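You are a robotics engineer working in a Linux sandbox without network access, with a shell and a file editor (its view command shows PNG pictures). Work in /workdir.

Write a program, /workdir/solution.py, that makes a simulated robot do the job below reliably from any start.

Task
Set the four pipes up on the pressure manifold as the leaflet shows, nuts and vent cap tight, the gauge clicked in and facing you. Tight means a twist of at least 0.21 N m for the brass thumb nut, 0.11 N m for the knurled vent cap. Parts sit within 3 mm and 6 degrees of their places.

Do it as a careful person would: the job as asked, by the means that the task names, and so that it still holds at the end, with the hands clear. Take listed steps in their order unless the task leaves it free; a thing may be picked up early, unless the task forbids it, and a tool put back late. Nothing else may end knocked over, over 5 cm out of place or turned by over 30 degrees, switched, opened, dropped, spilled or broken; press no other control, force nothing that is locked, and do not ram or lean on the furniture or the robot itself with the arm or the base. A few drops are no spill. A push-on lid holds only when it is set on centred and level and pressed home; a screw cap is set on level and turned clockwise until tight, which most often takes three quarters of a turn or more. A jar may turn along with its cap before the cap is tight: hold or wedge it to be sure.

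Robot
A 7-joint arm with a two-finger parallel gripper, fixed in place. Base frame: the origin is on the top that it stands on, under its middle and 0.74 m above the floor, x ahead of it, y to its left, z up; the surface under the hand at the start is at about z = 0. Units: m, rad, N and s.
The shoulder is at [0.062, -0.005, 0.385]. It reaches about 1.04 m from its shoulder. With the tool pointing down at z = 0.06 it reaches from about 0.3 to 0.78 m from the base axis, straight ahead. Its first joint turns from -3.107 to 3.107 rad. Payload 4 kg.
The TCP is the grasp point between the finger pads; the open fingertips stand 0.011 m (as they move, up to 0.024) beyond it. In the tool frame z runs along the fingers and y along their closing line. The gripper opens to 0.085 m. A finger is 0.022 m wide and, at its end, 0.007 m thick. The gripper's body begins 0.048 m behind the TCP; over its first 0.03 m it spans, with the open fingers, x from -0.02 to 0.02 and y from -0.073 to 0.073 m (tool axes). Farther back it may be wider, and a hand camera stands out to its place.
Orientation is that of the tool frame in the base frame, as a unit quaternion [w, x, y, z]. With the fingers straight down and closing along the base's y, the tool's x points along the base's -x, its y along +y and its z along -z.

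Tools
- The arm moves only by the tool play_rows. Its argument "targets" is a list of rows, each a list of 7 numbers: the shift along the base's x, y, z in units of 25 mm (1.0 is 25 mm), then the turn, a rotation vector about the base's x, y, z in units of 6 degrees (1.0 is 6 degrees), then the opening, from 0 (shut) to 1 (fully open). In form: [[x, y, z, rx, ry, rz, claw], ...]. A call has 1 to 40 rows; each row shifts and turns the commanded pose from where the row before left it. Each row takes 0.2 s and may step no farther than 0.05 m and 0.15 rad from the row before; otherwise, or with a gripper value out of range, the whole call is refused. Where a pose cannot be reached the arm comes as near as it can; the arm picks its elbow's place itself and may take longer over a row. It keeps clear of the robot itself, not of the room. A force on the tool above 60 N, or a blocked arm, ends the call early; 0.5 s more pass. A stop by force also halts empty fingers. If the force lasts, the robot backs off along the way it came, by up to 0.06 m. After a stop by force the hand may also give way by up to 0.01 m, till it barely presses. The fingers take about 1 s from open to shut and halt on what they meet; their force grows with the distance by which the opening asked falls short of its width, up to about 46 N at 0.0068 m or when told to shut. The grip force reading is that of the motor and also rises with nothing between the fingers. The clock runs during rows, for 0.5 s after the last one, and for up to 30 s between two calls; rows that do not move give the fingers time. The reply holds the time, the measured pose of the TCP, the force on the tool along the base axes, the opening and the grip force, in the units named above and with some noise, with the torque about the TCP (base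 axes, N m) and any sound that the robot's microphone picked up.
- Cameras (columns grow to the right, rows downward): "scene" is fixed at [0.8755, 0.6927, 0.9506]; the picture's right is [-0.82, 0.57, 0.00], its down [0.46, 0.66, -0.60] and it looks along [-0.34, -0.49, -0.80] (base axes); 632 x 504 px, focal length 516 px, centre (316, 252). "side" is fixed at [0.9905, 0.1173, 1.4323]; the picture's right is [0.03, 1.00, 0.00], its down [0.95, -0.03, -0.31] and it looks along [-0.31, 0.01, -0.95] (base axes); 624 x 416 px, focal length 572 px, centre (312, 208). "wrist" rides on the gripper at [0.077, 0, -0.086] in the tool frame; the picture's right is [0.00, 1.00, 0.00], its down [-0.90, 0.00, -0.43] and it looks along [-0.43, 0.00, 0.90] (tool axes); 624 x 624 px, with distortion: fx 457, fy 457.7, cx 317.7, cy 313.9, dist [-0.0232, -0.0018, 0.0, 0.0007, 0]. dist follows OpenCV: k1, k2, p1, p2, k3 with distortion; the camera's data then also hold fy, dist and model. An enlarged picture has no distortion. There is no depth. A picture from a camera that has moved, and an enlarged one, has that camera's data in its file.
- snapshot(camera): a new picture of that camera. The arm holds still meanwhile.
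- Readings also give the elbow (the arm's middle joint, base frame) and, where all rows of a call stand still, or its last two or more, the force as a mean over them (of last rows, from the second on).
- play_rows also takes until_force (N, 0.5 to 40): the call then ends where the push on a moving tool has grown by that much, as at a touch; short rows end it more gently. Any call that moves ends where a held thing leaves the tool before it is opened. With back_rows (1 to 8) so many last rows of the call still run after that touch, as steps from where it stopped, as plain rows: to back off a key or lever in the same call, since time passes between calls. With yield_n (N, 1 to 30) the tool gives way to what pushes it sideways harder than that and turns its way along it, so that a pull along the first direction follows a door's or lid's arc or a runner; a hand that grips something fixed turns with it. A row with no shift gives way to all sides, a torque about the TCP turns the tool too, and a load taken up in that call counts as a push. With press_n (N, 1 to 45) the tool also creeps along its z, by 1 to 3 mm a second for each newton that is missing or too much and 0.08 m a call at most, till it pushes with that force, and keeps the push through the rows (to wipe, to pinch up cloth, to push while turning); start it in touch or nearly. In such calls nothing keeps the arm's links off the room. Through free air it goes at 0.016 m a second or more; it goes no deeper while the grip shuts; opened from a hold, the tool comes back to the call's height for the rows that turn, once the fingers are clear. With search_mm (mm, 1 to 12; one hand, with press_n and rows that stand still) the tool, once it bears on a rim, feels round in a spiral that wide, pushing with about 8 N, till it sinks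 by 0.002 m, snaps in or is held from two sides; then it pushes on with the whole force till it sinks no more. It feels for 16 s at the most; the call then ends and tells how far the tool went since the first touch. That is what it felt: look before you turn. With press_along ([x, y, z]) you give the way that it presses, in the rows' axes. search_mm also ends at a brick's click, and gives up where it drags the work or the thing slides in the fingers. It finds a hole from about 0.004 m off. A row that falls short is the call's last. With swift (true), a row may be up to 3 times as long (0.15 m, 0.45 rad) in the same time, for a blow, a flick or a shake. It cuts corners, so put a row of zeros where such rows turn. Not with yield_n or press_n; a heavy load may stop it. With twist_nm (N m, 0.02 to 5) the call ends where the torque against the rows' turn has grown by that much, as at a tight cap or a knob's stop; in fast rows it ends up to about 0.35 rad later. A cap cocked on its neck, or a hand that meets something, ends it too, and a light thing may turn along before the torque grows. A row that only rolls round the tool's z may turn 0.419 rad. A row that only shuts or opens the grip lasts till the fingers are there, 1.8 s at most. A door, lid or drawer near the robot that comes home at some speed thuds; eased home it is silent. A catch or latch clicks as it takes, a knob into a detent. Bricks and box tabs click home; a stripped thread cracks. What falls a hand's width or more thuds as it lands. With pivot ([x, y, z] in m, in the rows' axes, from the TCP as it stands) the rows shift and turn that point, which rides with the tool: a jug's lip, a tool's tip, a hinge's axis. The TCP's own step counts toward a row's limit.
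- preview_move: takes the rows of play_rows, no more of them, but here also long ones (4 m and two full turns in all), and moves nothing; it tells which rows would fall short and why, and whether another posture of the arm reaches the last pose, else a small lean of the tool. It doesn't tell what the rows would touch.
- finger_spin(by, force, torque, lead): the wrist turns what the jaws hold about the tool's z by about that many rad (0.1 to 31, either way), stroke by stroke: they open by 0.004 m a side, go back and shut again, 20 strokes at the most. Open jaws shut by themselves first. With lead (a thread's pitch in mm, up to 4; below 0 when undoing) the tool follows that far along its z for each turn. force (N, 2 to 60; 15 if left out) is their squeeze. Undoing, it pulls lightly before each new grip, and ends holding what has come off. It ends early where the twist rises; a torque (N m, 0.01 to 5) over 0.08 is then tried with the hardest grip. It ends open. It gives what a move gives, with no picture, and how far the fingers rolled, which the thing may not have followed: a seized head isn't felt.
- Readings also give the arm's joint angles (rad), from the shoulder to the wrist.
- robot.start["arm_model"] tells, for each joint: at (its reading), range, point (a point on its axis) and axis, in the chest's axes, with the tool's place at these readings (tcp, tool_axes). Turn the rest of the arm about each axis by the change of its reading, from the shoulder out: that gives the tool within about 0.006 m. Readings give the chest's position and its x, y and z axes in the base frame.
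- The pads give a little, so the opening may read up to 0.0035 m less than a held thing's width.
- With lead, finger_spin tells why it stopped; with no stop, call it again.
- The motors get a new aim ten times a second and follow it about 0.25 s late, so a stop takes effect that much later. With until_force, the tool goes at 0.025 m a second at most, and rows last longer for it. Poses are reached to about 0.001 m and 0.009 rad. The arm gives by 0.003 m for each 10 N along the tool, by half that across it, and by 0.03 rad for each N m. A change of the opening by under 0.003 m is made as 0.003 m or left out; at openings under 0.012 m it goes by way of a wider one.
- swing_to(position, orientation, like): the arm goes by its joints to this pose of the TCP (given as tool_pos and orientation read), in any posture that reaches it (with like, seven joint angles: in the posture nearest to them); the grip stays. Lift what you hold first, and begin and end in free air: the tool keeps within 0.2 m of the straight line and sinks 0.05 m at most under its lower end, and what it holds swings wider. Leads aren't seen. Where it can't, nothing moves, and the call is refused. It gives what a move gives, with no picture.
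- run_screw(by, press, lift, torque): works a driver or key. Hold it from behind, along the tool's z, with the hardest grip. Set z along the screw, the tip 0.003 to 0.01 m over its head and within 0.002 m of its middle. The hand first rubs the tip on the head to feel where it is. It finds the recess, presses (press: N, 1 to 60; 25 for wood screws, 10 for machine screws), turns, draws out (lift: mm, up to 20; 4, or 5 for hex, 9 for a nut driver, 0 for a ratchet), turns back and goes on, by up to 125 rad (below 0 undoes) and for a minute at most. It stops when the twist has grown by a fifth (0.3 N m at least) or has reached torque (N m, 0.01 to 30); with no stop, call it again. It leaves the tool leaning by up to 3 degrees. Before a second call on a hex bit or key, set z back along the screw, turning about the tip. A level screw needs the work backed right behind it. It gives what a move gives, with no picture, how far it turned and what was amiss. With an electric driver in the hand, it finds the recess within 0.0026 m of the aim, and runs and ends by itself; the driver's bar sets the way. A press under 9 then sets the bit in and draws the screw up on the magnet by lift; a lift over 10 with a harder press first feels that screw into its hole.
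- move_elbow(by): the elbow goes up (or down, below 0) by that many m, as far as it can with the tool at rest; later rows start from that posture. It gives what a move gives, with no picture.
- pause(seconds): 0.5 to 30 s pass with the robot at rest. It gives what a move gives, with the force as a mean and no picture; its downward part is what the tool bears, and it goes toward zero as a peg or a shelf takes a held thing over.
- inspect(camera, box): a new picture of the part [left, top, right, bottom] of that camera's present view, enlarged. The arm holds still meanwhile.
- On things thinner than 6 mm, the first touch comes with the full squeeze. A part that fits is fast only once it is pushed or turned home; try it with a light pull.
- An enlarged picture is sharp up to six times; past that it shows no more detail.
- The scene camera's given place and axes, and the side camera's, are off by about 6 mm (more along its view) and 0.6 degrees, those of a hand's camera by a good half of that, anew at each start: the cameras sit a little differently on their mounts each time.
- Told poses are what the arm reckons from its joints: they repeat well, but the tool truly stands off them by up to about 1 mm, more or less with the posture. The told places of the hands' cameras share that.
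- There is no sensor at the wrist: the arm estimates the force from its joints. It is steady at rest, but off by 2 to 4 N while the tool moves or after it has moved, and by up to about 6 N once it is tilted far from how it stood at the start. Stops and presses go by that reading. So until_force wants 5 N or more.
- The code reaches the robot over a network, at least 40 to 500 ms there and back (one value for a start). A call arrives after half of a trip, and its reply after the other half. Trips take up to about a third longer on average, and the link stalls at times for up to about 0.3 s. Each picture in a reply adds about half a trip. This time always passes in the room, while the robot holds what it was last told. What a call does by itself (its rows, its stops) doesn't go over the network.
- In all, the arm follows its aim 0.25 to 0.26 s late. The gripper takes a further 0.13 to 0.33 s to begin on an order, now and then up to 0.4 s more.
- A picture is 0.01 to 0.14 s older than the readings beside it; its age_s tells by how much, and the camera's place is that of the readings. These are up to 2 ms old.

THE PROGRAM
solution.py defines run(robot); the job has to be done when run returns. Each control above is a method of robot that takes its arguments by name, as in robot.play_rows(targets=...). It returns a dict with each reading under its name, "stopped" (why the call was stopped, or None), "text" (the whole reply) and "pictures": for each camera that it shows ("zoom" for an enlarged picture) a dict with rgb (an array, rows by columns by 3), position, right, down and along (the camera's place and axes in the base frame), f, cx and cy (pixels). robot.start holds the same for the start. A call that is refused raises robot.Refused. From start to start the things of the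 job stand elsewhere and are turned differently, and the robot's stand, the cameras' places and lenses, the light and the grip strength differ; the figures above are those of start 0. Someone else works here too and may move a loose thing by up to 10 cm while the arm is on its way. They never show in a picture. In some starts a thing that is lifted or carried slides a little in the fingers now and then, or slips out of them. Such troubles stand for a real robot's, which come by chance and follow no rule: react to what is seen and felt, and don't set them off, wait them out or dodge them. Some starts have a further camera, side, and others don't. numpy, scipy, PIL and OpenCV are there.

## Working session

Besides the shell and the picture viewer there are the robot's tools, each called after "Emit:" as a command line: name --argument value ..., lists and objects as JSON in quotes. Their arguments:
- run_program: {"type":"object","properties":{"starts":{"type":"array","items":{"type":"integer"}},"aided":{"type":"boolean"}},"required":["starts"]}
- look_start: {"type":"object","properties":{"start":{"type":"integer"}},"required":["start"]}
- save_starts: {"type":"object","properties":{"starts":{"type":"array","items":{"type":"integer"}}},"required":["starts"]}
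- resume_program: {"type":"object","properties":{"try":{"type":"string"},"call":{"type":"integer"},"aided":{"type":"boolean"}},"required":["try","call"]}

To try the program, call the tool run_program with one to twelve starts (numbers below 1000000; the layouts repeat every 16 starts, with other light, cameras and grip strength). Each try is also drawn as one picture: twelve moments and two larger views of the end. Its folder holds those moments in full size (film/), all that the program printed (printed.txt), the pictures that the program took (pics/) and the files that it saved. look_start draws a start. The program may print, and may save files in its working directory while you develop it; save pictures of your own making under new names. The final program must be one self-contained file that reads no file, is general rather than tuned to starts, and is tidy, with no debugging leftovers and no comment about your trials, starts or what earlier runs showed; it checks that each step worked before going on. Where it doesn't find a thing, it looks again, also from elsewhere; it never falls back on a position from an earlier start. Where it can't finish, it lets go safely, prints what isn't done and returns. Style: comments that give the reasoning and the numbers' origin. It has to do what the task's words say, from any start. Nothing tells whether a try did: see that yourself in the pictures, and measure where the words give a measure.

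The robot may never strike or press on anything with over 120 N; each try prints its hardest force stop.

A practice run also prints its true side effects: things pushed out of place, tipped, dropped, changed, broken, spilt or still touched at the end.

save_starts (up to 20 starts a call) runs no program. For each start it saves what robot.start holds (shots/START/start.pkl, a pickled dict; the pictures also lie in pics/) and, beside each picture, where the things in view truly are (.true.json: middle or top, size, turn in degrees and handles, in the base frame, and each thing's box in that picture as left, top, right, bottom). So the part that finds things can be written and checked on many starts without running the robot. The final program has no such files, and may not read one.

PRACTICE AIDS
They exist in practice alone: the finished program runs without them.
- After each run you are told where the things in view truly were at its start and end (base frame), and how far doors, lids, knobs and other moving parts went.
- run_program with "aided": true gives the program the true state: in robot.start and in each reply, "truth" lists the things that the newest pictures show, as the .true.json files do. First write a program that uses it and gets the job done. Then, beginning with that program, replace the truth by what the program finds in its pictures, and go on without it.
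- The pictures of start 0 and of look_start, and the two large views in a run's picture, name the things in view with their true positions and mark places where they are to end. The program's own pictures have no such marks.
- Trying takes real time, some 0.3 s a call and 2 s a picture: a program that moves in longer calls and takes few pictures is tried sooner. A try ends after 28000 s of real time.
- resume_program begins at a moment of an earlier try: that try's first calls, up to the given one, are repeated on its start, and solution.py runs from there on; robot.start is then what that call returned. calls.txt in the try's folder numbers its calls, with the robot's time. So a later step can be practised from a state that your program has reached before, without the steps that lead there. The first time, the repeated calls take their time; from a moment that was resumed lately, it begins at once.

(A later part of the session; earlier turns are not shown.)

```bash
cd /workdir && cat src/35_fit.py src/40_search.py
```

```text
# ---------------------------------------------------------------------------
# Fitting a thing's outline to pictures
# ---------------------------------------------------------------------------

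def outline_in(view, thing, others):
    """The visible points on the edges of the thing's coloured solids: their
    places, pixels, normals in the picture and weights. Last comes, for points
    of the silhouette, the colour that ends there; their normals point outward."""
    eye = apply(inverse(thing.at), view.eye)
    edges = [(k, *solid.edges(eye)) for k, solid in enumerate(thing.solids) if solid.colour]
    owner = np.concatenate([np.full(len(p), k) for k, p, _ in edges])
    points = apply(thing.at, np.vstack([p for _, p, _ in edges]))
    ways = np.vstack([w for _, _, w in edges]) @ thing.at[:3, :3].T
    seen = view.sees(points)
    owner, points, ways = owner[seen], points[seen], ways[seen]
    pixels, distance = view.project(points), np.linalg.norm(points - view.eye, axis=1)
    tangents = (view.project(points + 1e-4 * ways) - pixels) * (distance / view.f / 1e-4)[:, None]
    normals = unit(tangents[:, ::-1] * (1, -1))
    # One ray to each side of a point tells whether it is hidden, and what lies beside it.
    aside = normals * (0.15 * MM * view.f / distance)[:, None]
    rays = view.rays(np.r_[pixels - aside, pixels + aside])
    depth, colour = (a.reshape(2, -1) for a in first_met([thing, *others], view.eye, rays))
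    own = colours_of(thing.solids)[owner]
    inside = (colour == own) & (depth < distance + 8 * MM)
    keep = (depth.max(axis=0) > distance - MM) & inside.any(axis=0)
    normals = normals * np.where(inside[0], 1, -1)[:, None]
    ending = np.where((colour[0] != colour[1]) & (colour != "hole").all(axis=0), own, "")
    return points[keep], pixels[keep], normals[keep], np.linalg.norm(tangents, axis=1)[keep], ending[keep]


def edge_misses(view, thing, others, reach):
    """Looks across the thing's edges, up to `reach` metres either way, for the
    real ones. From afar only the end of a colour is unmistakable; within 2 mm
    any step in the picture serves, and is sharper. Gives the edges' points, the
    direction in which each would have to move, by how much, and a weight."""
    points, pixels, normals, weights, ending = outline_in(view, thing, others)
    depth = apply(view.back, points)[:, 2]
    span = max(reach * view.f / np.linalg.norm(thing.centre() - view.eye), 1.5)
    step = max(span / 12, 0.5)
    offsets = step * np.arange(-int(1.3 * span / step) - 3, int(1.3 * span / step) + 4)
    at = pixels[:, None] + normals[:, None] * offsets[:, None]
    slope = np.zeros(at.shape[:2])
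    if reach > 2 * MM:
        for colour in thing.colours:
            sure = sample(view.colour(colour), at[ending == colour])
            slope[ending == colour] = -0.3 * ndimage.gaussian_filter1d(sure, 1.5, order=1, mode="nearest")
    else:
        light = np.array([sample(view.light[..., k], at) for k in range(3)])
        slope = np.sqrt((ndimage.gaussian_filter1d(light, 1.0, order=1, mode="nearest") ** 2).mean(axis=0))
    peak = (slope[:, 1:-1] >= slope[:, :-2]) & (slope[:, 1:-1] > slope[:, 2:]) & (slope[:, 1:-1] > 0)
    merit = peak * np.sqrt(np.abs(slope[:, 1:-1])) * np.exp(-0.5 * (offsets[1:-1] / span) ** 2)
    best = merit.argmax(axis=1) + 1
    a, b, c = (slope[np.arange(len(best)), best + k] for k in (-1, 0, 1))
    misses = offsets[best] + step * np.clip(0.5 * (c - a) / np.maximum(2 * b - a - c, 1e-6), -1, 1)
    clear = sample(view.free, at[:, ::3]).min(axis=1, initial=1) > 0.5
    weights = weights * clear * peak.any(axis=1) * ramp(b, 0.006, 0.035)
    slant = (normals * (pixels - view.centre)).sum(axis=1) / view.f
    ways = np.c_[normals, -slant] @ view.camera[:3, :3].T
    return points, ways, misses * depth / view.f, weights


def solve_robustly(rows, misses, weights, scale, prior, stiffness):
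    """Least squares that gives up on misses well over `scale`, and is drawn to
    `prior`. Edge errors are about 0.3 mm and shared by some six neighbours."""
    change = np.zeros(rows.shape[1])
    for k in range(4):
        weight = weights / (1 + ((misses - rows @ change) / (scale * (2 if k == 0 else 1))) ** 2) ** 2
        weighted = rows.T * weight / (6 * (0.3 * MM) ** 2)
        change = np.linalg.solve(weighted @ rows + np.diag(stiffness), weighted @ misses + stiffness * prior)
    return change


# How far (m and rad) a fit may be expected to move a thing from the first guess.
FREE = np.array([0.02, 0.02, 0.01, 0.5, 0.5, 0.5])
LEVEL = np.array([0.02, 0.02, 0.01, 1e-4, 1e-4, 0.5])
STANDING = np.array([0.02, 0.02, 1e-5, 1e-4, 1e-4, 0.5])


def fit(thing, views, others=(), loose=FREE, reaches=(6, 4, 2.5, 1.8, 1.2, 1), axes=np.eye(3)):
    """The thing moved so that its outline lies on the pictures' edges. `loose`
    is given along `axes`. The arm's errors differ from view to view, so each of
    several views may slip by some 0.4 mm. The result's `support` is the share
    of the outline that found an edge close by."""
    first, slips = thing, np.zeros((len(views), 3))
    stiffness = np.r_[loose, np.full(slips.size, 0.4 * MM if len(views) > 1 else 1e-6)] ** -2.0
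    for reach in np.array(reaches) * MM:
        found = [edge_misses(view, thing.placed(shifted(thing.at, slip)), others, reach) for view, slip in zip(views, slips)]
        points, ways, misses, weights = (np.concatenate(a) for a in zip(*found))
        centre = thing.centre()
        rows = np.c_[ways @ axes, np.cross(points - centre, ways) @ axes, block_diag(*(each[1] for each in found))]
        gone = np.r_[(centre - first.centre()) @ axes, turn_of(thing.at[:3, :3] @ first.at[:3, :3].T) @ axes, slips.ravel()]
        change = solve_robustly(rows, misses, weights, 0.5 * reach, -gone, stiffness)
        spin = turn(axes @ change[3:6])
        thing = thing.placed(pose(centre + axes @ change[:3] - spin @ centre, spin) @ thing.at)
        slips += change[6:].reshape(-1, 3)
    close = np.exp(-0.5 * ((misses - rows @ change) / (0.5 * reach)) ** 2)
    thing.support = (np.minimum(4 * weights, 1) * close).sum() / max(len(weights), 10)
    return thing


def likeness(thing, views, others=(), unseen=0.0):
    """How well the thing's colours fill its silhouettes and end there, up to 1.
    What the others account for already counts little."""
    gain = area = 0
    cell = max(thing.radius / 30, 1.3 * MM)
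    for view in views:
        corners = view.project(thing.corners())
        step = cell * view.f / max(apply(view.back, thing.centre())[2], 0.05)
        low, high = np.maximum(corners.min(axis=0) - 4 * step, 0), np.minimum(corners.max(axis=0) + 4 * step, view.size)
        if (high - low).min() < 4 * step:
            continue
        pixels = np.stack(np.meshgrid(*(np.arange(a, b, step) for a, b in zip(low, high))), -1)
        rays = view.rays(pixels.reshape(-1, 2))
        depth, colour, foreign, foreign_colour = (a.reshape(pixels.shape[:2]) for some in ([thing], others)
                                                  for a in first_met(some, view.eye, rays))
        body, free = np.isfinite(depth), sample(view.free, pixels) > 0.5
        # Faces seen at a graze mirror their surroundings, and rims are blurred.
        facing = np.maximum(cell / np.hypot(cell, np.hypot(*np.gradient(np.minimum(depth, 9)))), 0.2)
        for name in thing.colours:
            sure = sample(view.colour(name), pixels)
            inside = (colour == name) & free & (depth < foreign + 2 * MM)
            ring = ndimage.binary_dilation(inside, iterations=3) & ~ndimage.binary_dilation(body | np.isfinite(foreign))
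            gain += (np.minimum(2 * sure - 1, np.where(foreign_colour == name, 0.3, 1)) * facing)[inside].sum()
            gain -= sure[ring & free].sum() * (0.7 if name in HUES else 0.3)
            area += facing[inside].sum()
        if thing.kind == "gauge":
            gain -= (sample(view.colour("black"), pixels) * facing)[(colour == "dial") & free & (depth < foreign)].sum() / 2
    return gain / area if area * cell ** 2 > 1e-4 else unseen


def calibrate(views, manifold, correction, reaches):
    """Solves for the manifold's pose and for where the camera truly sits on the
    hand, which is told only to about 4 mm and 0.4 degrees. The two come apart
    because the views are taken with the hand turned differently."""
    loose = np.r_[0.02, 0.02, 0.7 * MM, 1e-4, 1e-4, 0.5, [4 * MM] * 3, [0.007] * 3]
    for reach in np.array(reaches) * MM:
        rows, misses, weights = [], [], []
        for view in views:
            view.mount(correction)
            points, ways, miss, weight = edge_misses(view, manifold, (), reach)
            lens = -np.c_[ways @ view.camera[:3, :3], np.cross(points - view.eye, ways) @ view.camera[:3, :3]]
            rows.append(np.c_[ways, np.cross(points - manifold.at[:3, 3], ways), lens])
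            misses.append(miss)
            weights.append(weight)
        gone = np.r_[0, 0, manifold.at[2, 3], 0, 0, 0, correction[:3, 3], turn_of(correction[:3, :3])]
        change = solve_robustly(np.vstack(rows), np.concatenate(misses), np.concatenate(weights),
                                0.5 * reach, -gone, loose ** -2.0)
        manifold = manifold.placed(pose(manifold.at[:3, 3] + change[:3], turn(UP * change[5]) @ manifold.at[:3, :3]))
        correction = correction @ pose(change[6:9], turn(change[9:]))
    return manifold, correction
# ---------------------------------------------------------------------------
# Finding things
# ---------------------------------------------------------------------------

TRAY_TOP, PEG_TOP = 8 * MM, 20 * MM
# How each kind may lie: tilts (degrees), the number of headings to try for a
# tilted or oblong one, and the heights of what may bear it.
RESTS = {"leaflet": ([0], 120, [0]), "manifold": ([0], 120, [0]), "yoke": ([0], 120, [PEG_TOP, TRAY_TOP]),
         "gasket": ([0, 25], 8, [0, TRAY_TOP, PEG_TOP]), "stopper": ([0, 61, 139], 12, [0, TRAY_TOP]),
         "nut": ([0, 45, 135, 180], 8, [0, TRAY_TOP]), "cap": ([0, 45, 90, 180], 8, [0, TRAY_TOP]),
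         "gauge": ([90, -90], 18, [0, TRAY_TOP])}
RESTS.update({pipe: ([0, 90], 48, [0, TRAY_TOP]) for pipe in PIPES})
OBLONG = ("leaflet", "manifold", "yoke", "gauge")
CELL, LAYER = 3 * MM, 4 * MM


def resting(thing, rot, x, y, floor):
    """The thing turned by rot, its centre over x, y, lying on a floor."""
    turned = thing.placed(pose(rot=rot))
    centre = turned.centre()
    return thing.placed(pose((x - centre[0], y - centre[1], floor - turned.corners()[:, 2].min()), rot))


@functools.lru_cache(None)
def stencils(kind):
    """Each way that the kind may lie, at x = y = 0, with voxels to test for each
    of its colours: their indices and weights, plus within it, minus around it."""
    tilts, headings, floors = RESTS[kind]
    model, found = Thing(kind, np.eye(4)), []
    for tilt, floor in itertools.product(tilts, floors):
        round_one = tilt % 180 == 0 and kind not in OBLONG
        for yaw in np.linspace(0, 2 * np.pi, 1 if round_one else headings, endpoint=False):
            thing = resting(model, turn(UP * yaw) @ turn((np.radians(tilt), 0, 0)), 0, 0, floor)
            parts = {}
            for colour in thing.colours:
                xy, top, under = Thing(kind, thing.at, [s for s in thing.solids if s.colour == colour]).columns(CELL)
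                inner = np.vstack([np.c_[xy, under + share * (top - under)] for share in (0.3, 0.7)])
                ring = np.vstack([inner + (a * CELL, b * CELL, 0) for a, b in ((2, 0), (-2, 0), (0, 2), (0, -2))])
                ring = ring[cKDTree(xy).query(ring[:, :2])[0] > 1.2 * CELL]
                inner, ring = (p[::len(p) // 70 + 1] for p in (inner, ring))
                parts[colour] = (np.round(np.r_[inner, ring] / (CELL, CELL, LAYER)).astype(int),
                                 np.r_[np.full(len(inner), 1 / len(inner)), np.full(len(ring), -0.7 / len(ring))])
            found.append((thing, parts))
    return found


class Evidence:
    """For each voxel over the table and each colour: the share of the views of
    that voxel that show the colour there. Only a real body gets it from all of
    them; colours on the floor or the shelves fall on different voxels."""

    def __init__(self, views, low, high):
        self.views, self.low = views, np.array(low, float)
        self.shape = tuple(np.ceil((np.array(high) - low) / CELL).astype(int))
        self.volumes = {}
        self.count = self.cast([view.free for view in views])

    def cast(self, maps):
        total = np.zeros((*self.shape, 28), np.float32)
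        for view, image in zip(self.views, maps):
            lens = np.array([[view.f, 0, view.centre[0]], [0, view.f, view.centre[1]], [0, 0, 1]]) @ view.back[:3]
            image = cv2.GaussianBlur(image, (0, 0), 0.002 * view.f)
            for k in range(total.shape[2]):
                grid = np.array([[0, CELL, self.low[0]], [CELL, 0, self.low[1]], [0, 0, k * LAYER], [0, 0, 1]])
                total[..., k] += cv2.warpPerspective(image, lens @ grid, self.shape[::-1],
                                                     flags=cv2.INTER_LINEAR | cv2.WARP_INVERSE_MAP)
        return total

    def volume(self, colour):
        if colour not in self.volumes:
            votes = self.cast([view.colour(colour) * view.free for view in self.views])
            self.volumes[colour] = votes / np.maximum(self.count, 1.7)
        return self.volumes[colour]

    def guesses(self, kind, spots, tries):
        """The likeliest `spots` places of the kind, each with up to `tries` poses."""
        ways = stencils(kind)
        margin = 2 * int(ways[0][0].radius / CELL) + 6
        volumes = {colour: np.pad(self.volume(colour), ((margin, margin), (margin, margin), (0, 0))) for colour in ways[0][1]}
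        main = min(volumes, key=lambda colour: colour not in HUES)
        tinted = [np.argwhere(layer > 0.45) + margin for layer in np.moveaxis(self.volume(main), 2, 0)]
        strides = np.array(volumes[main].strides) // volumes[main].itemsize
        pool = []
        for k, (_, parts) in enumerate(ways):
            # Only places that put one of two inner voxels on its colour are worth a test.
            inner = parts[main][0][parts[main][1] > 0]
            bases = np.unique(np.concatenate([(tinted[z] - (x, y)) @ strides[:2]
                                              for x, y, z in inner[[len(inner) // 5, -len(inner) // 3]]]))
            scores = sum(volumes[colour].ravel()[bases[:, None] + voxels @ strides] @ np.float32(weights)
                         for colour, (voxels, weights) in parts.items()) / len(parts)
            cells = np.c_[bases // strides[0], bases % strides[0] // strides[1]] - margin
            pool.append(np.c_[scores, np.full(len(bases), k), self.low + CELL * cells][scores > 0.25])
        pool = np.vstack(pool)
        pool, found = pool[np.argsort(-pool[:, 0])], []
        while len(pool) and len(found) < spots:
            near = np.hypot(*(pool[:, 2:] - pool[0, 2:]).T) < max(0.02, 0.6 * ways[0][0].radius)
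            chosen = []
            for _, k, x, y in pool[near][np.sort(np.unique(pool[near, 1], return_index=True)[1])]:
                thing = ways[int(k)][0]
                if len(chosen) < tries and all(differs(kind, thing.at, other.at) for other in chosen):
                    chosen.append(thing.placed(shifted(thing.at, (x, y, 0))))
            found.append(chosen)
            pool = pool[~near]
        return found


def differs(kind, a, b):
    """Whether two poses are turned so differently that one fit won't serve for both."""
    axis = 0 if kind in OBLONG else 2
    angle = angle_between(a[:3, axis], b[:3, axis])
    return min(angle, np.pi - angle if kind in (*PIPES, "yoke") else np.pi) > np.radians(35 if axis else 15)


def best_views(views, thing, count=6):
    """The views that show most of a thing's colours, and from nearest."""
    points = apply(thing.at, np.vstack([solid.corners()[::3] for solid in thing.solids if solid.colour in thing.colours]))
    merits = [view.sees(points).mean() / np.linalg.norm(view.eye - points.mean(axis=0)) for view in views]
    return [views[k] for k in np.argsort(merits)[::-1][:count] if merits[k] > 0.3]


def freedom(kind):
    return STANDING if kind in ("leaflet", "manifold", "gasket tray", "yoke tray") else FREE


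def merit(thing):
    """Of two fits that are about as good, the upright one is the likelier."""
    return thing.share + 1.5 * thing.support + 0.08 * (tilt_of(thing.at) < 0.2)


def find(kind, count, evidence, others, sure=0.6):
    """Up to `count` things of the kind, beside the others that are known."""
    candidates = []
    for guesses in evidence.guesses(kind, 2 * count + 6, 2 if kind in OBLONG else 5) if count else ():
        views = best_views(evidence.views, guesses[0])
        if len(views) < 2 or likeness(guesses[0], views, others) < 0.1:
            continue
        if kind == "yoke":
            # Its long sides hardly tell where along them it lies.
            guesses = [guess.placed(guess.at @ spot(x)) for guess in guesses[:1] for x in range(-40, 41, 10)]
        fits = [fit(guess, views, others, freedom(kind)) for guess in guesses]
        candidates += [(thing, views) for thing in fits if -4 * MM < thing.corners()[:, 2].min() < 0.03]
    found = []
    while candidates and len(found) < count:
        for thing, views in candidates:
            thing.share = likeness(thing, views, others + found)
        best = max((thing for thing, _ in candidates), key=merit)
        if best.share < sure:
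            break
        found.append(best)
        candidates = [c for c in candidates if np.linalg.norm(c[0].centre() - found[-1].centre()) > 0.02]
    return found


def find_tray(kind, row, offset, views, others):
    """A tray, from the pose of the row of parts that lies `offset` along its y."""
    fits = []
    for yaw in heading(row[:3, 0]) + np.radians([0, 180, -10, 10, 170, 190]):
        guess = Thing(kind, flat_pose(*row[:2, 3], 0, yaw) @ spot(0, -offset))
        some = best_views(views, guess)
        thing = fit(guess, some, others, STANDING * 3, (25, 15, 8, 4, 2, 1.5))
        fits.append((likeness(thing, some, others) + thing.support - 5 * abs(
            apply(inverse(thing.at), row[:3, 3])[1] - offset * MM), thing))
    return max(fits, key=lambda pair: pair[0])[1]


def read_order(leaflet, views):
    """The pipes in the order in which the leaflet's large drawing shows them."""
    shown = np.zeros((4, 4))
    for k, at in enumerate(DRAWN_PIPES):
        points = apply(leaflet.at @ at, np.outer(np.arange(-9, 10, 3) * MM, (0, 1, 0)))
        for view in best_views(views, leaflet):
            pixels = view.project(points[view.sees(points)])
            shown[k] += [sample(view.colour(colour), pixels).sum() for colour in PIPES.values()]
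    order = max(itertools.permutations(range(4)), key=lambda order: np.sqrt(shown[range(4), order]).sum())
    return [list(PIPES)[k] for k in order]
```

```bash
cd /workdir && cat src/45_room.py src/47_grips.py src/48_plans.py
```

```text
# ---------------------------------------------------------------------------
# Room for the hand
# ---------------------------------------------------------------------------

def widened(heights, cells):
    return cv2.dilate(heights, cv2.getStructuringElement(cv2.MORPH_ELLIPSE, (2 * int(round(cells)) + 1,) * 2))


class Terrain:
    """A height map of the things round a place, or without one a coarse map of
    the whole table. The hand comes and goes straight up and down, so a pose
    that is over the map has a free way too."""

    MARGINS = np.array([20, 12, 8, 6, 4, 3, 2, 1, 0]) * MM

    def __init__(self, things, centre=None):
        half, self.step = (1.1, 4 * MM) if centre is None else (0.36, MM)
        centre = np.zeros(2) if centre is None else centre[:2]
        self.things, self.size = things, int(2 * half / self.step)
        self.low = np.round((centre - half) / self.step) * self.step
        heights = np.zeros(self.size ** 2, np.float32)
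        for thing in things:
            if np.abs(thing.centre()[:2] - centre).max() < half + thing.radius:
                xy, top, _ = thing.columns(self.step)
                np.maximum.at(heights, self.cells(xy), top)
        self.heights = heights.reshape(self.size, self.size)
        self.heights[[0, -1]] = self.heights[:, [0, -1]] = 0
        self.maps = {}

    def cells(self, points):
        cells = np.clip(np.round((points[..., :2] - self.low) / self.step).astype(int), 0, self.size - 1)
        return cells[..., 0] * self.size + cells[..., 1]

    def under(self, points, margin=0.0):
        """The greatest height within a margin of each point."""
        if margin not in self.maps:
            self.maps[margin] = widened(self.heights, margin / self.step).ravel()
        return self.maps[margin][self.cells(points)]

    def room(self, tools, opening):
        """The widest margin that the hand keeps at each tool pose; below 0 where it touches."""
        points = hand_points(round(opening, 3))
        # The fingertips' places are known best, so they may pass closest over things.
        sag = 0.7 * MM + 4 * MM * ramp(tip(opening) - points[:, 2], 0.01, 0.045)
        room = np.full(len(tools), self.MARGINS[0])
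        for first in range(0, len(tools), 200):
            some = tools[first:first + 200]
            world = (points @ some[:, :3, :3].transpose(0, 2, 1) + some[:, None, :3, 3] - np.outer(sag, UP)).reshape(-1, 3)
            which = first + np.repeat(np.arange(len(some)), len(points))
            for margin, less in zip(self.MARGINS, np.r_[self.MARGINS[1:], -MM]):
                low = world[:, 2] < self.under(world, margin)
                which, world = which[low], world[low]
                room[which] = less
        return room

    def cramp(self, tools, opening):
        """A cost for having little room."""
        room = self.room(tools, opening)
        return np.where(room < 0, np.inf, np.interp(room / MM, (0, 2, 4, 8, 20), (1.5, 0.6, 0.3, 0.1, 0)))

    def table(self):
        return self if self.step > MM else Terrain(self.things)

    def strain(self, tools):
        """A cost for the arm's posture; without end where its limbs, 0.1 m thick, would touch something."""
        wrist, elbow, cost = posture(tools)
        limbs = np.concatenate([np.linspace(end, elbow, 7) for end in (wrist, SHOULDER + 0 * wrist)])
        return np.where((limbs[..., 2] - 0.065 > self.table.under(limbs, 0.05)).all(axis=0), cost, np.inf)

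    def shortfall(self, tool, points, floor):
        """How far the tool has to rise for the points to pass well over everything, and over `floor`."""
        world = apply(tool, points)
        return (np.maximum(self.under(world, 0.02) + 0.025, floor) - world[:, 2]).max()
# ---------------------------------------------------------------------------
# Choosing grips
# ---------------------------------------------------------------------------

# For each kind, in mm: its width between the pads; the stretch of its side that
# the pads bear on; and how far the fingertips may reach past that stretch's
# middle. Last comes the most that the hand may lean against the part's axis.
HOLDS = {"stopper": (36, (12, 25), (6, 2.5), 180), "nut": (29.6, (6, 15), (4.5, 2), 180),
         "cap": (27.4, (1, 17), (6, 2), 180), "gauge": (48, (-10, 8), (7, 2), 180), "yoke": (34, (0, 10), (4, 1.5), 15)}
HOLDS.update({pipe: (32, (54, 90), (12, 6), 90) for pipe in PIPES})
# A gasket is taken by its wall, since it squashes out of a grip from outside.
WALL = 5.7 * MM
# The gap left at each pad on the way in or out, and what a narrow one costs.
GAPS = {7 * MM: 0.0, 4 * MM: 0.15, 2.5 * MM: 0.4}


def width_of(kind):
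    return WALL if kind == "gasket" else HOLDS[kind][0] * MM


def wall_grips():
    """Only a corner of the pads dips into a gasket: the whole 22 mm would wedge in its bore and stay there."""
    grips, costs = [], []
    for lean, side, (depth, cost) in itertools.product(np.radians((-45, -30, 30, 45)), (-1, 1), ((4.5, 0), (2.2, 0.6))):
        rot = turn((0, lean, 0)) @ DOWN
        # The line along which the pad cuts the gasket's top is centred on the wall.
        corner = np.array([depth / np.tan(2 * lean), side * 15.5, 3 - depth]) * MM
        grips.append(pose(corner - rot @ (np.sign(lean) * 11 * MM, 0, tip(WALL)), rot))
        costs.append(cost)
    return np.array(grips), np.array(costs)


@functools.lru_cache(None)
def grips_of(kind):
    """The ways to hold a kind, as tool poses in its frame, and a cost for each."""
    if kind == "gasket":
        return wall_grips()
    width, (low, high), depths, most = HOLDS[kind]
    grips, costs = [], []
    for lean, aside, depth in itertools.product(range(-165, 181, 15), (0, -5, 5), depths):
        rot = turn((0, np.radians(lean), 0)) @ DOWN
        # The grip is the better, the longer the line of contact that lies on the pad.
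        line = np.outer(np.linspace(low - high, high - low, 40) / 2, rot[2]) + (aside, 0, -depth)
        contact = (high - low) * ((np.abs(line[:, 0]) < 10) & (line[:, 2] < -0.5)).mean()
        if abs(lean) <= most and contact > 5:
            grips.append(pose(MM * UP * (low + high) / 2 + rot @ (-aside * MM, 0, depth * MM - tip(width * MM)), rot))
            costs.append(0.6 * ramp(contact, min(0.9 * (high - low), 25), 4) + 0.02 * abs(aside))
    if kind == "gauge":
        # Its case is a drum with its back up, and any diameter clear of the stem will do.
        case = pose((0, 0, 0.048), turn((-np.pi / 2, 0, 0)))
        yaws = [(side + by, abs(by) / 200) for side in (-90, 90) for by in range(-45, 46, 15)]
        grips = [case @ flat_pose(0, 0, 0, np.radians(yaw)) @ grip for yaw, _ in yaws for grip in grips]
        costs = [cost + more for _, more in yaws for cost in costs]
    return np.array(grips), np.array(costs)


@functools.lru_cache(None)
def symmetries(kind):
    """The turns that leave a kind looking the same."""
    yaws = {"gauge": [0], "yoke": [0, 180]}.get(kind, range(0, 360, 10))
    flips = [np.eye(4)]
    if kind in PIPES or kind == "gasket":
        flips.append(pose(2 * Thing(kind, np.eye(4)).middle, DOWN))
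    return np.array([flat_pose(0, 0, 0, np.radians(yaw)) @ flip for yaw in yaws for flip in flips])


def way_in(tools):
    """The direction from which the fingers slide over a part: from above, along the pads."""
    closing = tools[..., :3, 1]
    return unit(UP - closing * closing[..., 2:])


# A way to have the hand on a thing: the thing's pose, the tool's, and the opening on the way in or out.
Way = collections.namedtuple("Way", "at tool opening")


class Access:
    """For each grip of a kind, the best way to have it on a thing at one pose, and its cost."""

    def __init__(self, kind, grips, at, terrain, gaps=GAPS):
        self.twins = at @ symmetries(kind)
        self.tools = self.twins[None] @ grips[:, None]
        rises, slants = self.tools[..., 2, 2], np.abs(self.tools[..., 2, 1])
        some = np.nonzero((rises < -0.4) & (slants < 0.52))
        tools = self.tools[some]
        # The arm has to reach it at the height of travel, too.
        strain = terrain.strain(tools) + 0.3 * posture(raised(tools, 0.13))[2]
        strain += 0.5 * np.arccos(np.clip(-rises[some], -1, 1)) ** 2 + 3 * slants[some] ** 2
        some, tools, strain = tuple(index[strain < 9] for index in some), tools[strain < 9], strain[strain < 9]
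        openings = {width_of(kind) + 2 * gap: gaps[gap] for gap in gaps}
        self.openings = list(openings)
        costs = np.full((*rises.shape, len(openings)), np.inf)
        before = shifted(tools, 0.03 * way_in(tools))
        for k, opening in enumerate(openings):
            costs[(*some, k)] = strain + openings[opening] + np.maximum(terrain.cramp(tools, opening), terrain.cramp(before, opening))
        self.best = costs.reshape(len(grips), -1).argmin(axis=1)
        self.costs = costs.min(axis=(1, 2))

    def way(self, grip):
        twin, opening = divmod(self.best[grip], len(self.openings))
        return Way(self.twins[twin], self.tools[grip, twin], self.openings[opening])
# ---------------------------------------------------------------------------
# Planning: from where a part lies to its place, putting it down on the way if need be
# ---------------------------------------------------------------------------

# The tilts (degrees) at which a part stays put when it is set down for a new grip.
STATION_TILTS = {"stopper": (0, 61), "nut": (0, 90), "cap": (0, 90), "gauge": (90,)}
# What it costs to put a part down and take it anew.
REGRIP = 0.6
WIDE_GAP = {7 * MM: 0.0}


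def clearings(thing, others, table, count=2):
    """Level, free places within easy reach, as x, y and height. `table` holds
    points known to lie on the table, so all between them does, too."""
    terrain = Terrain(others)
    xy = terrain.low + terrain.step * np.moveaxis(np.indices(terrain.heights.shape), 0, -1)
    on_table = np.zeros(terrain.heights.shape, np.uint8)
    cv2.fillConvexPoly(on_table, cv2.convexHull(np.int32((table - terrain.low)[:, ::-1] / terrain.step)), 1)

    def distance(free):
        return ndimage.distance_transform_edt(free) * terrain.step

    level = np.maximum(*(distance((np.abs(terrain.heights - floor) < 2 * MM) & (on_table > 0)) for floor in (0, TRAY_TOP)))
    merit = (3 * np.minimum(level, thing.radius + 0.035) + np.minimum(distance(terrain.heights < 0.035), 0.12)
             + 0.5 * np.minimum(distance(terrain.heights < 0.16), 0.2) - 0.1 * np.linalg.norm(xy - thing.centre()[:2], axis=2)
             - np.maximum(np.abs(np.linalg.norm(xy - SHOULDER[:2], axis=2) - 0.5), 0.06))
    merit[level < thing.radius + 0.008] = -np.inf
    found = []
    while len(found) < count and np.isfinite(merit.max()):
        best = np.unravel_index(merit.argmax(), merit.shape)
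        found.append((*xy[best], TRAY_TOP * (terrain.heights[best] > 4 * MM)))
        merit[np.linalg.norm(xy - xy[best], axis=2) < 0.15] = -np.inf
    return found


def stations(thing, grips, others, table):
    """Poses in which the thing may be set down, each as an Access."""
    found = []
    for x, y, floor in clearings(thing, others, table):
        terrain = Terrain(others, np.array([x, y]))
        for tilt in STATION_TILTS.get(thing.kind, (0,)):
            for yaw in range(0, 360, 30) if tilt or thing.kind in OBLONG else (0,):
                rot = turn(UP * np.radians(yaw)) @ turn((np.radians(tilt), 0, 0))
                found.append(Access(thing.kind, grips, resting(thing, rot, x, y, floor).at, terrain, WIDE_GAP))
    if thing.kind == "gauge":
        # It stands upright only in the holder on the tray, with its hexagon on the rim.
        for tray in (other for other in others if other.kind == "yoke tray"):
            terrain = Terrain(others, (tray.at @ HOLDER)[:3, 3])
            found += [Access("gauge", grips, tray.at @ HOLDER @ flat_pose(0, 0, 12 * MM, np.radians(yaw)), terrain, WIDE_GAP)
                      for yaw in range(0, 360, 30)]
    return found


def plan(thing, goal, others, table):
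    """The first move on the cheapest way to the goal: the Way to take the thing,
    the Way to leave it, and whether that is at the goal. None if there is no way."""
    grips, grip_costs = grips_of(thing.kind)
    start = Access(thing.kind, grips, thing.at, Terrain(others, thing.centre()))
    end = Access(thing.kind, grips, goal, Terrain(others, goal[:3, 3]))
    # For each grip: what the rest of the way costs once the thing is held in it, and
    # where it goes next. A part goes into its place best with the hand in line with it.
    to_go = end.costs + 1.5 * np.arccos(np.clip(-grips[:, 2, 2], -1, 1)) ** 2
    ends = np.full(len(grips), end)
    if (start.costs + grip_costs + to_go).min() >= (start.costs + grip_costs).min() + (to_go + grip_costs).min() + REGRIP:
        for stop in stations(thing, grips, others, table) * 3:
            via = stop.costs + REGRIP + (stop.costs + grip_costs + to_go).min()
            ends[via < to_go] = stop
            to_go = np.minimum(via, to_go)
    total = start.costs + grip_costs + to_go
    grip = total.argmin()
    plan.cost = total[grip]
    return (start.way(grip), ends[grip].way(grip), ends[grip] is end) if np.isfinite(total[grip]) else None
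```

```bash
cd /workdir && cat src/50_bench.py src/60_hands.py
```

```text
# ---------------------------------------------------------------------------
# The bench: what is where, and getting about over it
# ---------------------------------------------------------------------------

PARTS = {"yoke": 1, "gauge": 1, **{pipe: 1 for pipe in PIPES}, "stopper": 4, "nut": 2, "gasket": 4, "cap": 1}
# The leaflet, the tallest thing, ends at 0.27 m.
SURVEY_HEIGHT = 0.36
# A pipe on a tray ends at 0.1 m; passing over that clears one that was moved unseen, too.
TRAVEL_FLOOR = 0.12
# The stages of a fit (mm) for a thing whose place is known to a millimetre or two.
FINE = (1.8, 1.2, 0.8, 0.6, 0.6)
# A force that surely is a touch: the arm's estimate is off by up to 6 N in motion.
BUMP = 12


class Trouble(Exception):
    """A step went wrong in a way that calls for a fresh look."""


class Bench:
    def __init__(self, robot):
        self.arm = Arm(robot)
        self.things = []
        self.held = None  # a Thing, posed in the tool's frame
        self.table = None  # points known to lie on the table
        self.correction = np.eye(4)
        self.whole = View(robot.start["pictures"]["wrist"], self.arm.tool, self.arm.width)

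    def all(self, kind):
        return [thing for thing in self.things if thing.kind == kind]

    def one(self, kind):
        return self.all(kind)[0]

    def without(self, *some):
        return [thing for thing in self.things if thing not in some]

    def in_hand(self):
        """The held thing, posed in the base frame."""
        return self.held.placed(self.arm.tool @ self.held.at)

    def outline(self, width):
        """Points all over the hand and what it holds, in the tool's frame."""
        points = hand_points(round(width, 3))
        return np.r_[points, self.held.corners()] if self.held else points

    # -- Moving ---------------------------------------------------------------

    def route(self, to, floor):
        """Rows that swing the hand round to a pose, or to a point over it, rising over what is in the way."""
        a, b = self.arm.polar(), to_polar(to)
        stride = 0.025 if self.held else 0.04
        way = np.linalg.norm([b[0] - a[0], (b[1] - a[1]) * max(a[0], b[0]), b[2] - a[2]])
        turning = abs(b[1] - a[1] + b[5] - a[5]) + np.linalg.norm(b[3:5] - a[3:5])
        shares = np.linspace(0, 1, int(max(way / stride, turning / 0.125)) + 2)
        path = [from_polar(a + (b - a) * share) for share in shares]
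        terrain = Terrain(self.things)
        points = self.outline(self.arm.width)
        rises = np.array([terrain.shortfall(tool, points, floor) for tool in path])
        # The arm cuts corners by about a row, so each rise holds for the next rows too.
        rises = np.maximum(ndimage.maximum_filter1d(rises, 3), 0)
        rises = (rises - 0.7 * stride * np.abs(np.subtract.outer(*[np.arange(len(path))] * 2))).max(axis=1)
        path = [raised(tool, rise) for tool, rise in zip(path, rises)]
        rows = blend(self.arm.aim, path[0], stride) + path[:1]
        for start, end in zip(path, path[1:]):
            rows += blend(start, end, 0.049, 0.14)
        return rows + path[-1:]

    def travel(self, to, opening=None, floor=TRAVEL_FLOOR):
        """Goes to a pose by way of free air, and feels its way down the last stretch."""
        rows = self.route(to, floor)
        if not self.arm.reaches(rows + [to]):
            self.arm.call("move_elbow", by=0.3)
            if not self.arm.reaches(rows + [to]):
                raise Trouble("the arm doesn't reach")
        # Empty fingers change their opening, but only once they have risen.
        late = len(rows) if self.held or opening is None else len(rows) - min(len(rows) // 2, 6)
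        self.check(self.arm.follow(rows, [self.arm.opening] * late + [opening] * (len(rows) - late)))
        self.arm.square_up()
        if self.arm.aim[2, 3] - to[2, 3] > 5 * MM:
            self.check(self.arm.line(to, until_force=BUMP))

    @staticmethod
    def check(stopped):
        if stopped:
            raise Trouble(f"the arm stopped: {stopped}")

    # -- Taking pictures ------------------------------------------------------

    def snap(self, thing=None, margin=0.015):
        """The whole picture, or the part round a thing enlarged."""
        low, side = np.zeros(2), self.whole.size.min()
        if thing:
            local = apply(inverse(self.arm.tool @ LENS @ self.correction), thing.centre())
            # Enlarging gains nothing beyond six times.
            side = int(np.clip(2 * (thing.radius + margin) * self.whole.f / local[2], side / 6, side))
            low = np.clip(self.whole.centre + self.whole.f * local[:2] / local[2] - side / 2, 0, self.whole.size - side)
        reply = self.arm.call("inspect", camera="wrist", box=[int(v) for v in (*low, *(low + side))])
        view = View(reply["pictures"]["zoom"], self.arm.tool, self.arm.width, self.whole.white if thing else None)
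        if not thing:
            self.whole = view
        self.mount([view])
        return view

    def mount(self, views):
        """Applies the calibration, and masks the leaflet, whose drawings look like the parts."""
        for view in views:
            view.mount(self.correction, 0.014 if self.things else 0.03)
            for leaflet in self.all("leaflet"):
                view.hide(apply(leaflet.at, leaflet.solids[0].corners()), 0.01 * view.f)

    def viewpoints(self, thing, count, distance):
        """Tool poses that show the thing unhidden and from well apart, for little travel."""
        centre, tools = thing.centre(), []
        for slant, azimuth, roll, far in itertools.product(
                (0.15, 0.45, 0.7), np.radians(np.arange(0, 360, 30)), np.radians(np.arange(-90, 91, 30)), (1, 1.25, 1.6)):
            along = turn(UP * azimuth) @ turn((0, slant, 0)) @ -UP
            camera = turn_onto(LENS[:3, 2] * (1, -1, -1), turn(-UP * (azimuth + roll)) @ along)
            rot = turn(UP * (azimuth + roll)) @ camera @ DOWN
            tools.append(pose(centre - far * distance * along - rot @ LENS[:3, 3], rot))
        tools, terrain = np.array(tools), Terrain(self.things)
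        tools = tools[np.isfinite(terrain.strain(tools)) & (tools[:, 2, 2] < -0.6)]
        tools = tools[[terrain.shortfall(tool, self.outline(FULL_OPEN)[::3], TRAVEL_FLOOR) <= 0 for tool in tools]]
        if not len(tools):
            raise Trouble(f"there is no way to look at the {thing.kind}")
        eyes = tools[:, :3, :3] @ LENS[:3, 3] + tools[:, :3, 3]
        ways, spans = unit(eyes - centre), np.linalg.norm(eyes - centre, axis=1)
        corners = thing.corners()[::len(thing.hull) // 8 + 1]
        tall = [other for other in self.without(thing) if other.corners()[:, 2].max() > centre[2] + 0.01]
        hidden = np.mean([np.isfinite(first_met(tall, corner, unit(eyes - corner))[0]) for corner in corners], axis=0)
        polars = np.array([to_polar(tool) for tool in tools])
        costs = 2 * hidden + 4 * spans + 0.4 * np.arccos(-tools[:, 2, 2]) + 0.5 * (ways[:, 2] > 0.95) + terrain.strain(tools)
        chosen, roll = [], self.arm.polar()[5]
        for _ in range(count):
            apart = np.arccos(np.clip(ways @ ways[chosen].T, -1, 1)).min(axis=1, initial=0.7)
            chosen.append(np.argmin(costs + 0.1 * np.abs(polars[:, 5] - roll) - 3 * apart))
            roll = polars[chosen[-1], 5]
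        return tools[chosen]

    def views_of(self, thing, count=2, distance=0.25, zoom=True):
        """Whole pictures of the thing's place, and enlarged ones."""
        wide, close = [], []
        for tool in self.viewpoints(thing, count, distance):
            self.travel(tool, FULL_OPEN)
            wide.append(self.snap())
            if zoom:
                close.append(self.snap(thing))
        return wide, close

    def sweep(self, again=False):
        """Pictures nearly straight down, from two arcs round the robot. Leaning
        out by 0.445 rad sets the camera upright. A second sweep looks from elsewhere."""
        azimuths = np.arange(-97.5, 98, 15) if again else np.arange(-90, 91, 15)
        if self.arm.polar()[1] > 0:
            azimuths = azimuths[::-1]
        near, far = ((0.5, -0.1), (0.72, -0.6)) if again else ((0.44, -0.25), (0.66, -0.445))
        views = []
        for (radius, lean), azimuth in [(near, a) for a in azimuths] + [(far, a) for a in azimuths[::-1]]:
            self.travel(from_polar([radius, np.radians(azimuth), SURVEY_HEIGHT, 0, lean, 0]), FULL_OPEN, 0.3)
            views.append(self.snap())
        return views

    @staticmethod
    def evidence(views, centre=None):
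        if centre is not None:
            return Evidence(views, centre[:2] - 0.2, centre[:2] + 0.2)
        eyes = np.array([view.eye[:2] for view in views])
        return Evidence(views, eyes.min(axis=0) - 0.3, eyes.max(axis=0) + 0.3)

    # -- Knowing where things are -----------------------------------------------

    def survey(self):
        """Finds everything, and calibrates the camera."""
        self.arm.line(raised(self.arm.aim, max(SURVEY_HEIGHT - self.arm.aim[2, 3], 0)))
        self.arm.square_up()
        views = []
        for again in (False, True):
            views += self.sweep(again)
            if len(self.things) < 2:
                evidence = self.evidence(views)
                self.things = find("manifold", 1, evidence, [], 0.3)
                self.things += find("leaflet", 1, evidence, self.things, 0.2)
                if len(self.things) < 2:
                    continue
                self.calibrate(views)
            self.mount(views)
            evidence = self.evidence(views)
            for kind, count in PARTS.items():
                self.things += find(kind, count - len(self.all(kind)), evidence, self.things, 0.5)
            if all(len(self.all(kind)) == count for kind, count in PARTS.items()):
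                break
        if len(self.things) < 2:
            raise Trouble("the manifold or the leaflet is nowhere to be seen")
        self.find_trays(views)
        self.table = np.vstack([thing.corners()[:, :2] for thing in self.things])

    def calibrate(self, views):
        """Looks at the manifold with the hand rolled and leant in six ways."""
        manifold, near = self.one("manifold"), []
        terrain = Terrain(self.things)
        for roll, lean, height in ((-1.6, 0, 0.3), (-0.8, 0.2, 0.24), (0, -0.3, 0.22), (0.8, 0.2, 0.24), (1.6, 0, 0.3), (0, 0.1, 0.33)):
            tool = from_polar([*to_polar(manifold.at)[:2], height, 0, lean, roll])
            camera = tool @ LENS
            aimed = camera[:3, 3] + camera[:3, 2] * (0.03 - camera[2, 3]) / camera[2, 2]
            tool = shifted(tool, (manifold.at[:3, 3] - aimed) * (1, 1, 0))
            tool = raised(tool, max(terrain.shortfall(tool, hand_points(FULL_OPEN), 0), 0))
            if np.isfinite(terrain.strain(tool[None])[0]):
                self.travel(tool)
                near.append(self.snap())
        fitted, self.correction = calibrate(near + best_views(views, manifold, 5), manifold, np.eye(4), (6, 4, 3, 2, 1.5, 1, 1, 0.7))
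        manifold.move(fitted.at)

    def read_leaflet(self):
        """The pipes in the order of the ports."""
        leaflet = self.one("leaflet")
        wide, _ = self.views_of(Thing("drawing", leaflet.at, [Block((-15, 55, 1), (190, 95, 2), None, SHEET)]), 2, zoom=False)
        for view in wide:
            view.mount(self.correction)
        leaflet.move(fit(leaflet, wide, self.without(leaflet), STANDING).at)
        return read_order(leaflet, wide)

    def find_trays(self, views):
        """The trays are as grey as shadows are, so they are sought from what lies on their pegs."""
        gaskets = np.array([gasket.centre() for gasket in self.all("gasket") if gasket.centre()[2] > 0.015])
        if len(gaskets) > 1:
            row = flat_pose(*gaskets.mean(axis=0), heading(np.linalg.svd(gaskets - gaskets.mean(axis=0))[2][0]))
            self.things.append(find_tray("gasket tray", row, 75, views, self.things))
        for yoke in self.all("yoke"):
            self.things.append(find_tray("yoke tray", yoke.at, -65, views, self.things))

    def track(self, thing, views):
        """Follows the manifold or a tray, which may have been nudged. Returns the fit's support."""
        others = self.without(thing) + ([self.in_hand()] if self.held else [])
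        fitted = fit(thing, views, others, np.array([MM, MM, 1e-5, 1e-4, 1e-4, 0.002]), FINE)
        self.shift(thing, fitted.at)
        return fitted.support

    def shift(self, thing, at):
        """What is seated on the manifold goes along with it."""
        change = at @ inverse(thing.at)
        for other in self.things:
            if other is thing or (other.seated and thing.kind == "manifold"):
                other.move(change @ other.at)

    def measure(self, thing, wide, close):
        """Fits a loose thing to close views. Returns whether it is there."""
        others = self.without(thing)
        guesses = [thing]
        if thing.kind in ("nut", "cap", "gauge"):
            # From afar these look much the same either way up.
            flip = pose(thing.middle) @ pose(rot=turn(np.pi * (UP if thing.kind == "gauge" else np.array([1, 0, 0]))))
            guesses.append(thing.placed(thing.at @ flip @ pose(-thing.middle)))
        for attempt in range(2):
            fits = [fit(fit(guess, wide, others), close, others, reaches=FINE) for guess in guesses]
            for each in fits:
                each.share = likeness(each, close, others)
            best = max(fits, key=merit)
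            if attempt or (best.support > 0.6 and best.share > 0.5):
                break
            guesses = fits + find(thing.kind, 1, self.evidence(wide, thing.centre()), others)
        there = best.support > 0.45 and best.share > 0.5
        if there:
            thing.move(best.at)
        return there

    def find_again(self, thing):
        """Looks for a thing round its last place, and failing that all over the table."""
        for search in (lambda: self.evidence(self.views_of(thing, 4, 0.36, False)[0], thing.centre()),
                       lambda: self.evidence(self.sweep()), lambda: self.evidence(self.sweep(True))):
            found = find(thing.kind, 1, search(), self.without(thing), 0.5)
            if found:
                return self.shift(thing, found[0].at)
        raise Trouble(f"the {thing.kind} is nowhere to be seen")

    def examine(self, thing):
        """Measures a loose thing from close by, and makes sure of its neighbours."""
        for _ in range(3):
            wide, close = self.views_of(thing)
            centre = thing.centre()
            for tray in self.all("gasket tray") + self.all("yoke tray"):
                if np.linalg.norm(tray.centre() - centre) < 0.2:
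                    self.track(tray, wide)
            there = self.measure(thing, wide, close)
            sharp = there and np.linalg.norm(thing.centre() - centre) < 0.015
            for other in self.without(thing):
                if other.kind in PARTS and not other.seated and np.linalg.norm(other.centre() - centre) < 0.15:
                    if likeness(other, wide, self.without(other), unseen=1) < 0.35:
                        self.find_again(other)
            if sharp:
                return
            if not there:
                self.find_again(thing)
        raise Trouble(f"the {thing.kind} can't be made out")
# ---------------------------------------------------------------------------
# Handling: taking parts, and setting them down
# ---------------------------------------------------------------------------

# How far (m and rad, along the tool's axes) a part may sit from where it was
# gripped. The pads centre it and keep it square to their closing line.
IN_HAND = np.array([3 * MM, 0.5 * MM, 3 * MM, 0.01, 0.15, 0.01])
# A force at which a part that is being set down has landed.
LANDED = 7


class Hands(Bench):
    def grips(self, thing):
        """Whether the fingers are shut on the thing. The pads give, so its width reads up to 3.5 mm low."""
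        return -3.7 * MM < self.arm.width - width_of(thing.kind) < 2.5 * MM

    def look_again(self, thing):
        """A last look at a thing under the hand, from a posture that shares its errors with the grip."""
        seen = fit(thing, [self.snap(thing)], self.without(thing), np.array([MM, MM, 0.3 * MM, 0.01, 0.01, 0.01]), FINE)
        if seen.support < 0.4:
            raise Trouble(f"the {thing.kind} is no longer where it was")
        thing.move(seen.at)

    def pick(self, thing, way):
        """Grips a thing that has just been examined, and lifts it clear."""
        arm, grip = self.arm, inverse(way.at) @ way.tool
        back = 0.03 * way_in(way.tool)
        thing.move(way.at)
        self.travel(shifted(way.tool, back + 0.01 * UP), way.opening)
        arm.settle(shifted(way.tool, back + 0.01 * UP), MM)
        self.look_again(thing)
        tool = thing.at @ grip
        arm.line(shifted(tool, back))
        arm.settle(shifted(tool, back))
        self.check(arm.line(tool, 0.003, until_force=BUMP))
        arm.settle(tool, 0.8 * MM)
        arm.grip(0)
        if not self.grips(thing):
            arm.grip(way.opening)
            raise Trouble(f"the fingers missed the {thing.kind}")
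        self.things.remove(thing)
        self.held = thing
        at = inverse(arm.tool) @ thing.at
        thing.move(self.squared(thing.placed(at)))
        self.check(arm.line(shifted(tool, back), 0.006))
        self.look_in_hand()

    @staticmethod
    def squared(thing):
        """The pose in the tool's frame that the shutting pads give to a thing."""
        gauge = thing.kind == "gauge"
        axis, middle = thing.at[:3, 1 if gauge else 2], apply(thing.at, UP * 0.048 if gauge else thing.middle)
        rot = turn_onto(axis, axis * (1, 0, 1)) @ thing.at[:3, :3]
        if thing.kind == "yoke":
            rot = turn_onto(rot[:, 0], rot[:, 0] * (1, 0, 1)) @ rot
        aside = np.sign(middle[1]) * (18.5 * MM - WALL / 2) if thing.kind == "gasket" else 0
        return pose((middle[0], aside, middle[2]), rot) @ pose(-apply(inverse(thing.at), middle))

    def look_in_hand(self):
        """Measures how the held thing sits in the fingers, where it may have slid."""
        thing, tool = self.in_hand(), self.arm.tool
        if not self.grips(thing):
            raise Trouble(f"the {thing.kind} has left the fingers")
        view, axes = self.snap(thing, 0.01), tool[:3, :3]
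        seen = fit(thing, [view], (), IN_HAND, FINE, axes)
        if seen.support < 0.65:
            pivot = tool @ pose(UP * (tip(self.arm.width) - 0.008))
            guesses = [thing.placed(pivot @ pose(np.array([x, 0, z]) * MM, turn((0, lean, 0))) @ inverse(pivot) @ thing.at)
                       for x, z, lean in itertools.product((-5, 0, 5), (-4, 0, 4, 9), (-0.25, 0, 0.25))]
            guesses.sort(key=lambda guess: -likeness(guess, [view]))
            fits = [fit(guess, [view], (), IN_HAND, (4, 2.5) + FINE, axes) for guess in guesses[:5]]
            seen = max([seen] + fits, key=lambda each: each.support + 0.05 * (each is seen))
        self.held.support = seen.support
        if seen.support > 0.4:
            self.held.move(inverse(tool) @ seen.at)

    def hover(self, at, height):
        """Carries the held thing to a height over a pose and makes sure of the grip. Returns the tool pose for that pose."""
        self.travel(raised(at @ inverse(self.held.at), height))
        self.look_in_hand()
        return at @ inverse(self.held.at)

    def let_go(self, opening, rise=0.04):
        """Opens the fingers and draws them off. Returns the thing, as it was left."""
        arm, thing = self.arm, self.held
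        thing.move(self.in_hand().at)
        self.things.append(thing)
        self.held = None
        arm.aim = arm.tool
        arm.grip(opening)
        back = shifted(arm.aim, 0.03 * way_in(arm.aim))
        arm.follow(blend(arm.aim, back, 0.006) + blend(back, raised(back, rise - 0.03), 0.02))
        return thing

    def put_down(self, way):
        """Sets the held thing down at a station."""
        arm, depth = self.arm, 0.014 * (self.held.kind == "gauge" and tilt_of(way.at) < 0.1)
        tool = self.hover(way.at, depth + 0.012)
        arm.line(raised(tool, depth + 0.004))
        arm.settle(raised(tool, depth + 0.004))
        if arm.line(raised(tool, -0.7 * MM), 0.0015, until_force=LANDED) and arm.tool[2, 3] - tool[2, 3] > 4 * MM:
            arm.line(raised(arm.aim, 0.02))
            raise Trouble(f"the {self.held.kind} met something on its way down")
        self.let_go(way.opening)

    def set_aside(self):
        """Gets rid of the held thing, in whatever grip it is."""
        stops = stations(self.held, inverse(self.held.at)[None], self.things, self.table)
        best = min(stops, key=lambda stop: stop.costs[0], default=None)
        if best is None or not np.isfinite(best.costs[0]):
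            raise Trouble(f"there is nowhere to put the {self.held.kind}")
        self.put_down(best.way(0))

    def fetch(self, thing, goal):
        """Takes a thing that has just been examined in a grip that suits its goal."""
        for _ in range(5):
            move = plan(thing, goal, self.without(thing), self.table)
            if not move:
                raise Trouble(f"there is no room to grip the {thing.kind}")
            take, leave, at_goal = move
            self.pick(thing, take)
            if at_goal:
                return
            self.put_down(leave)
            self.examine(thing)
        raise Trouble(f"the {thing.kind} won't come into a grip that suits")

    def recover(self):
        """After trouble: backs off upward, and takes note of a part that has left the fingers."""
        arm = self.arm
        arm.aim = arm.tool
        if self.held and not self.grips(self.held):
            thing, self.held = self.held, None
            fallen = thing.placed(arm.tool @ thing.at)
            thing.move(resting(thing, fallen.at[:3, :3], *fallen.centre()[:2], 0).at)
            self.things.append(thing)
        arm.line(raised(arm.aim, 0.04), 0.008, until_force=40)
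```

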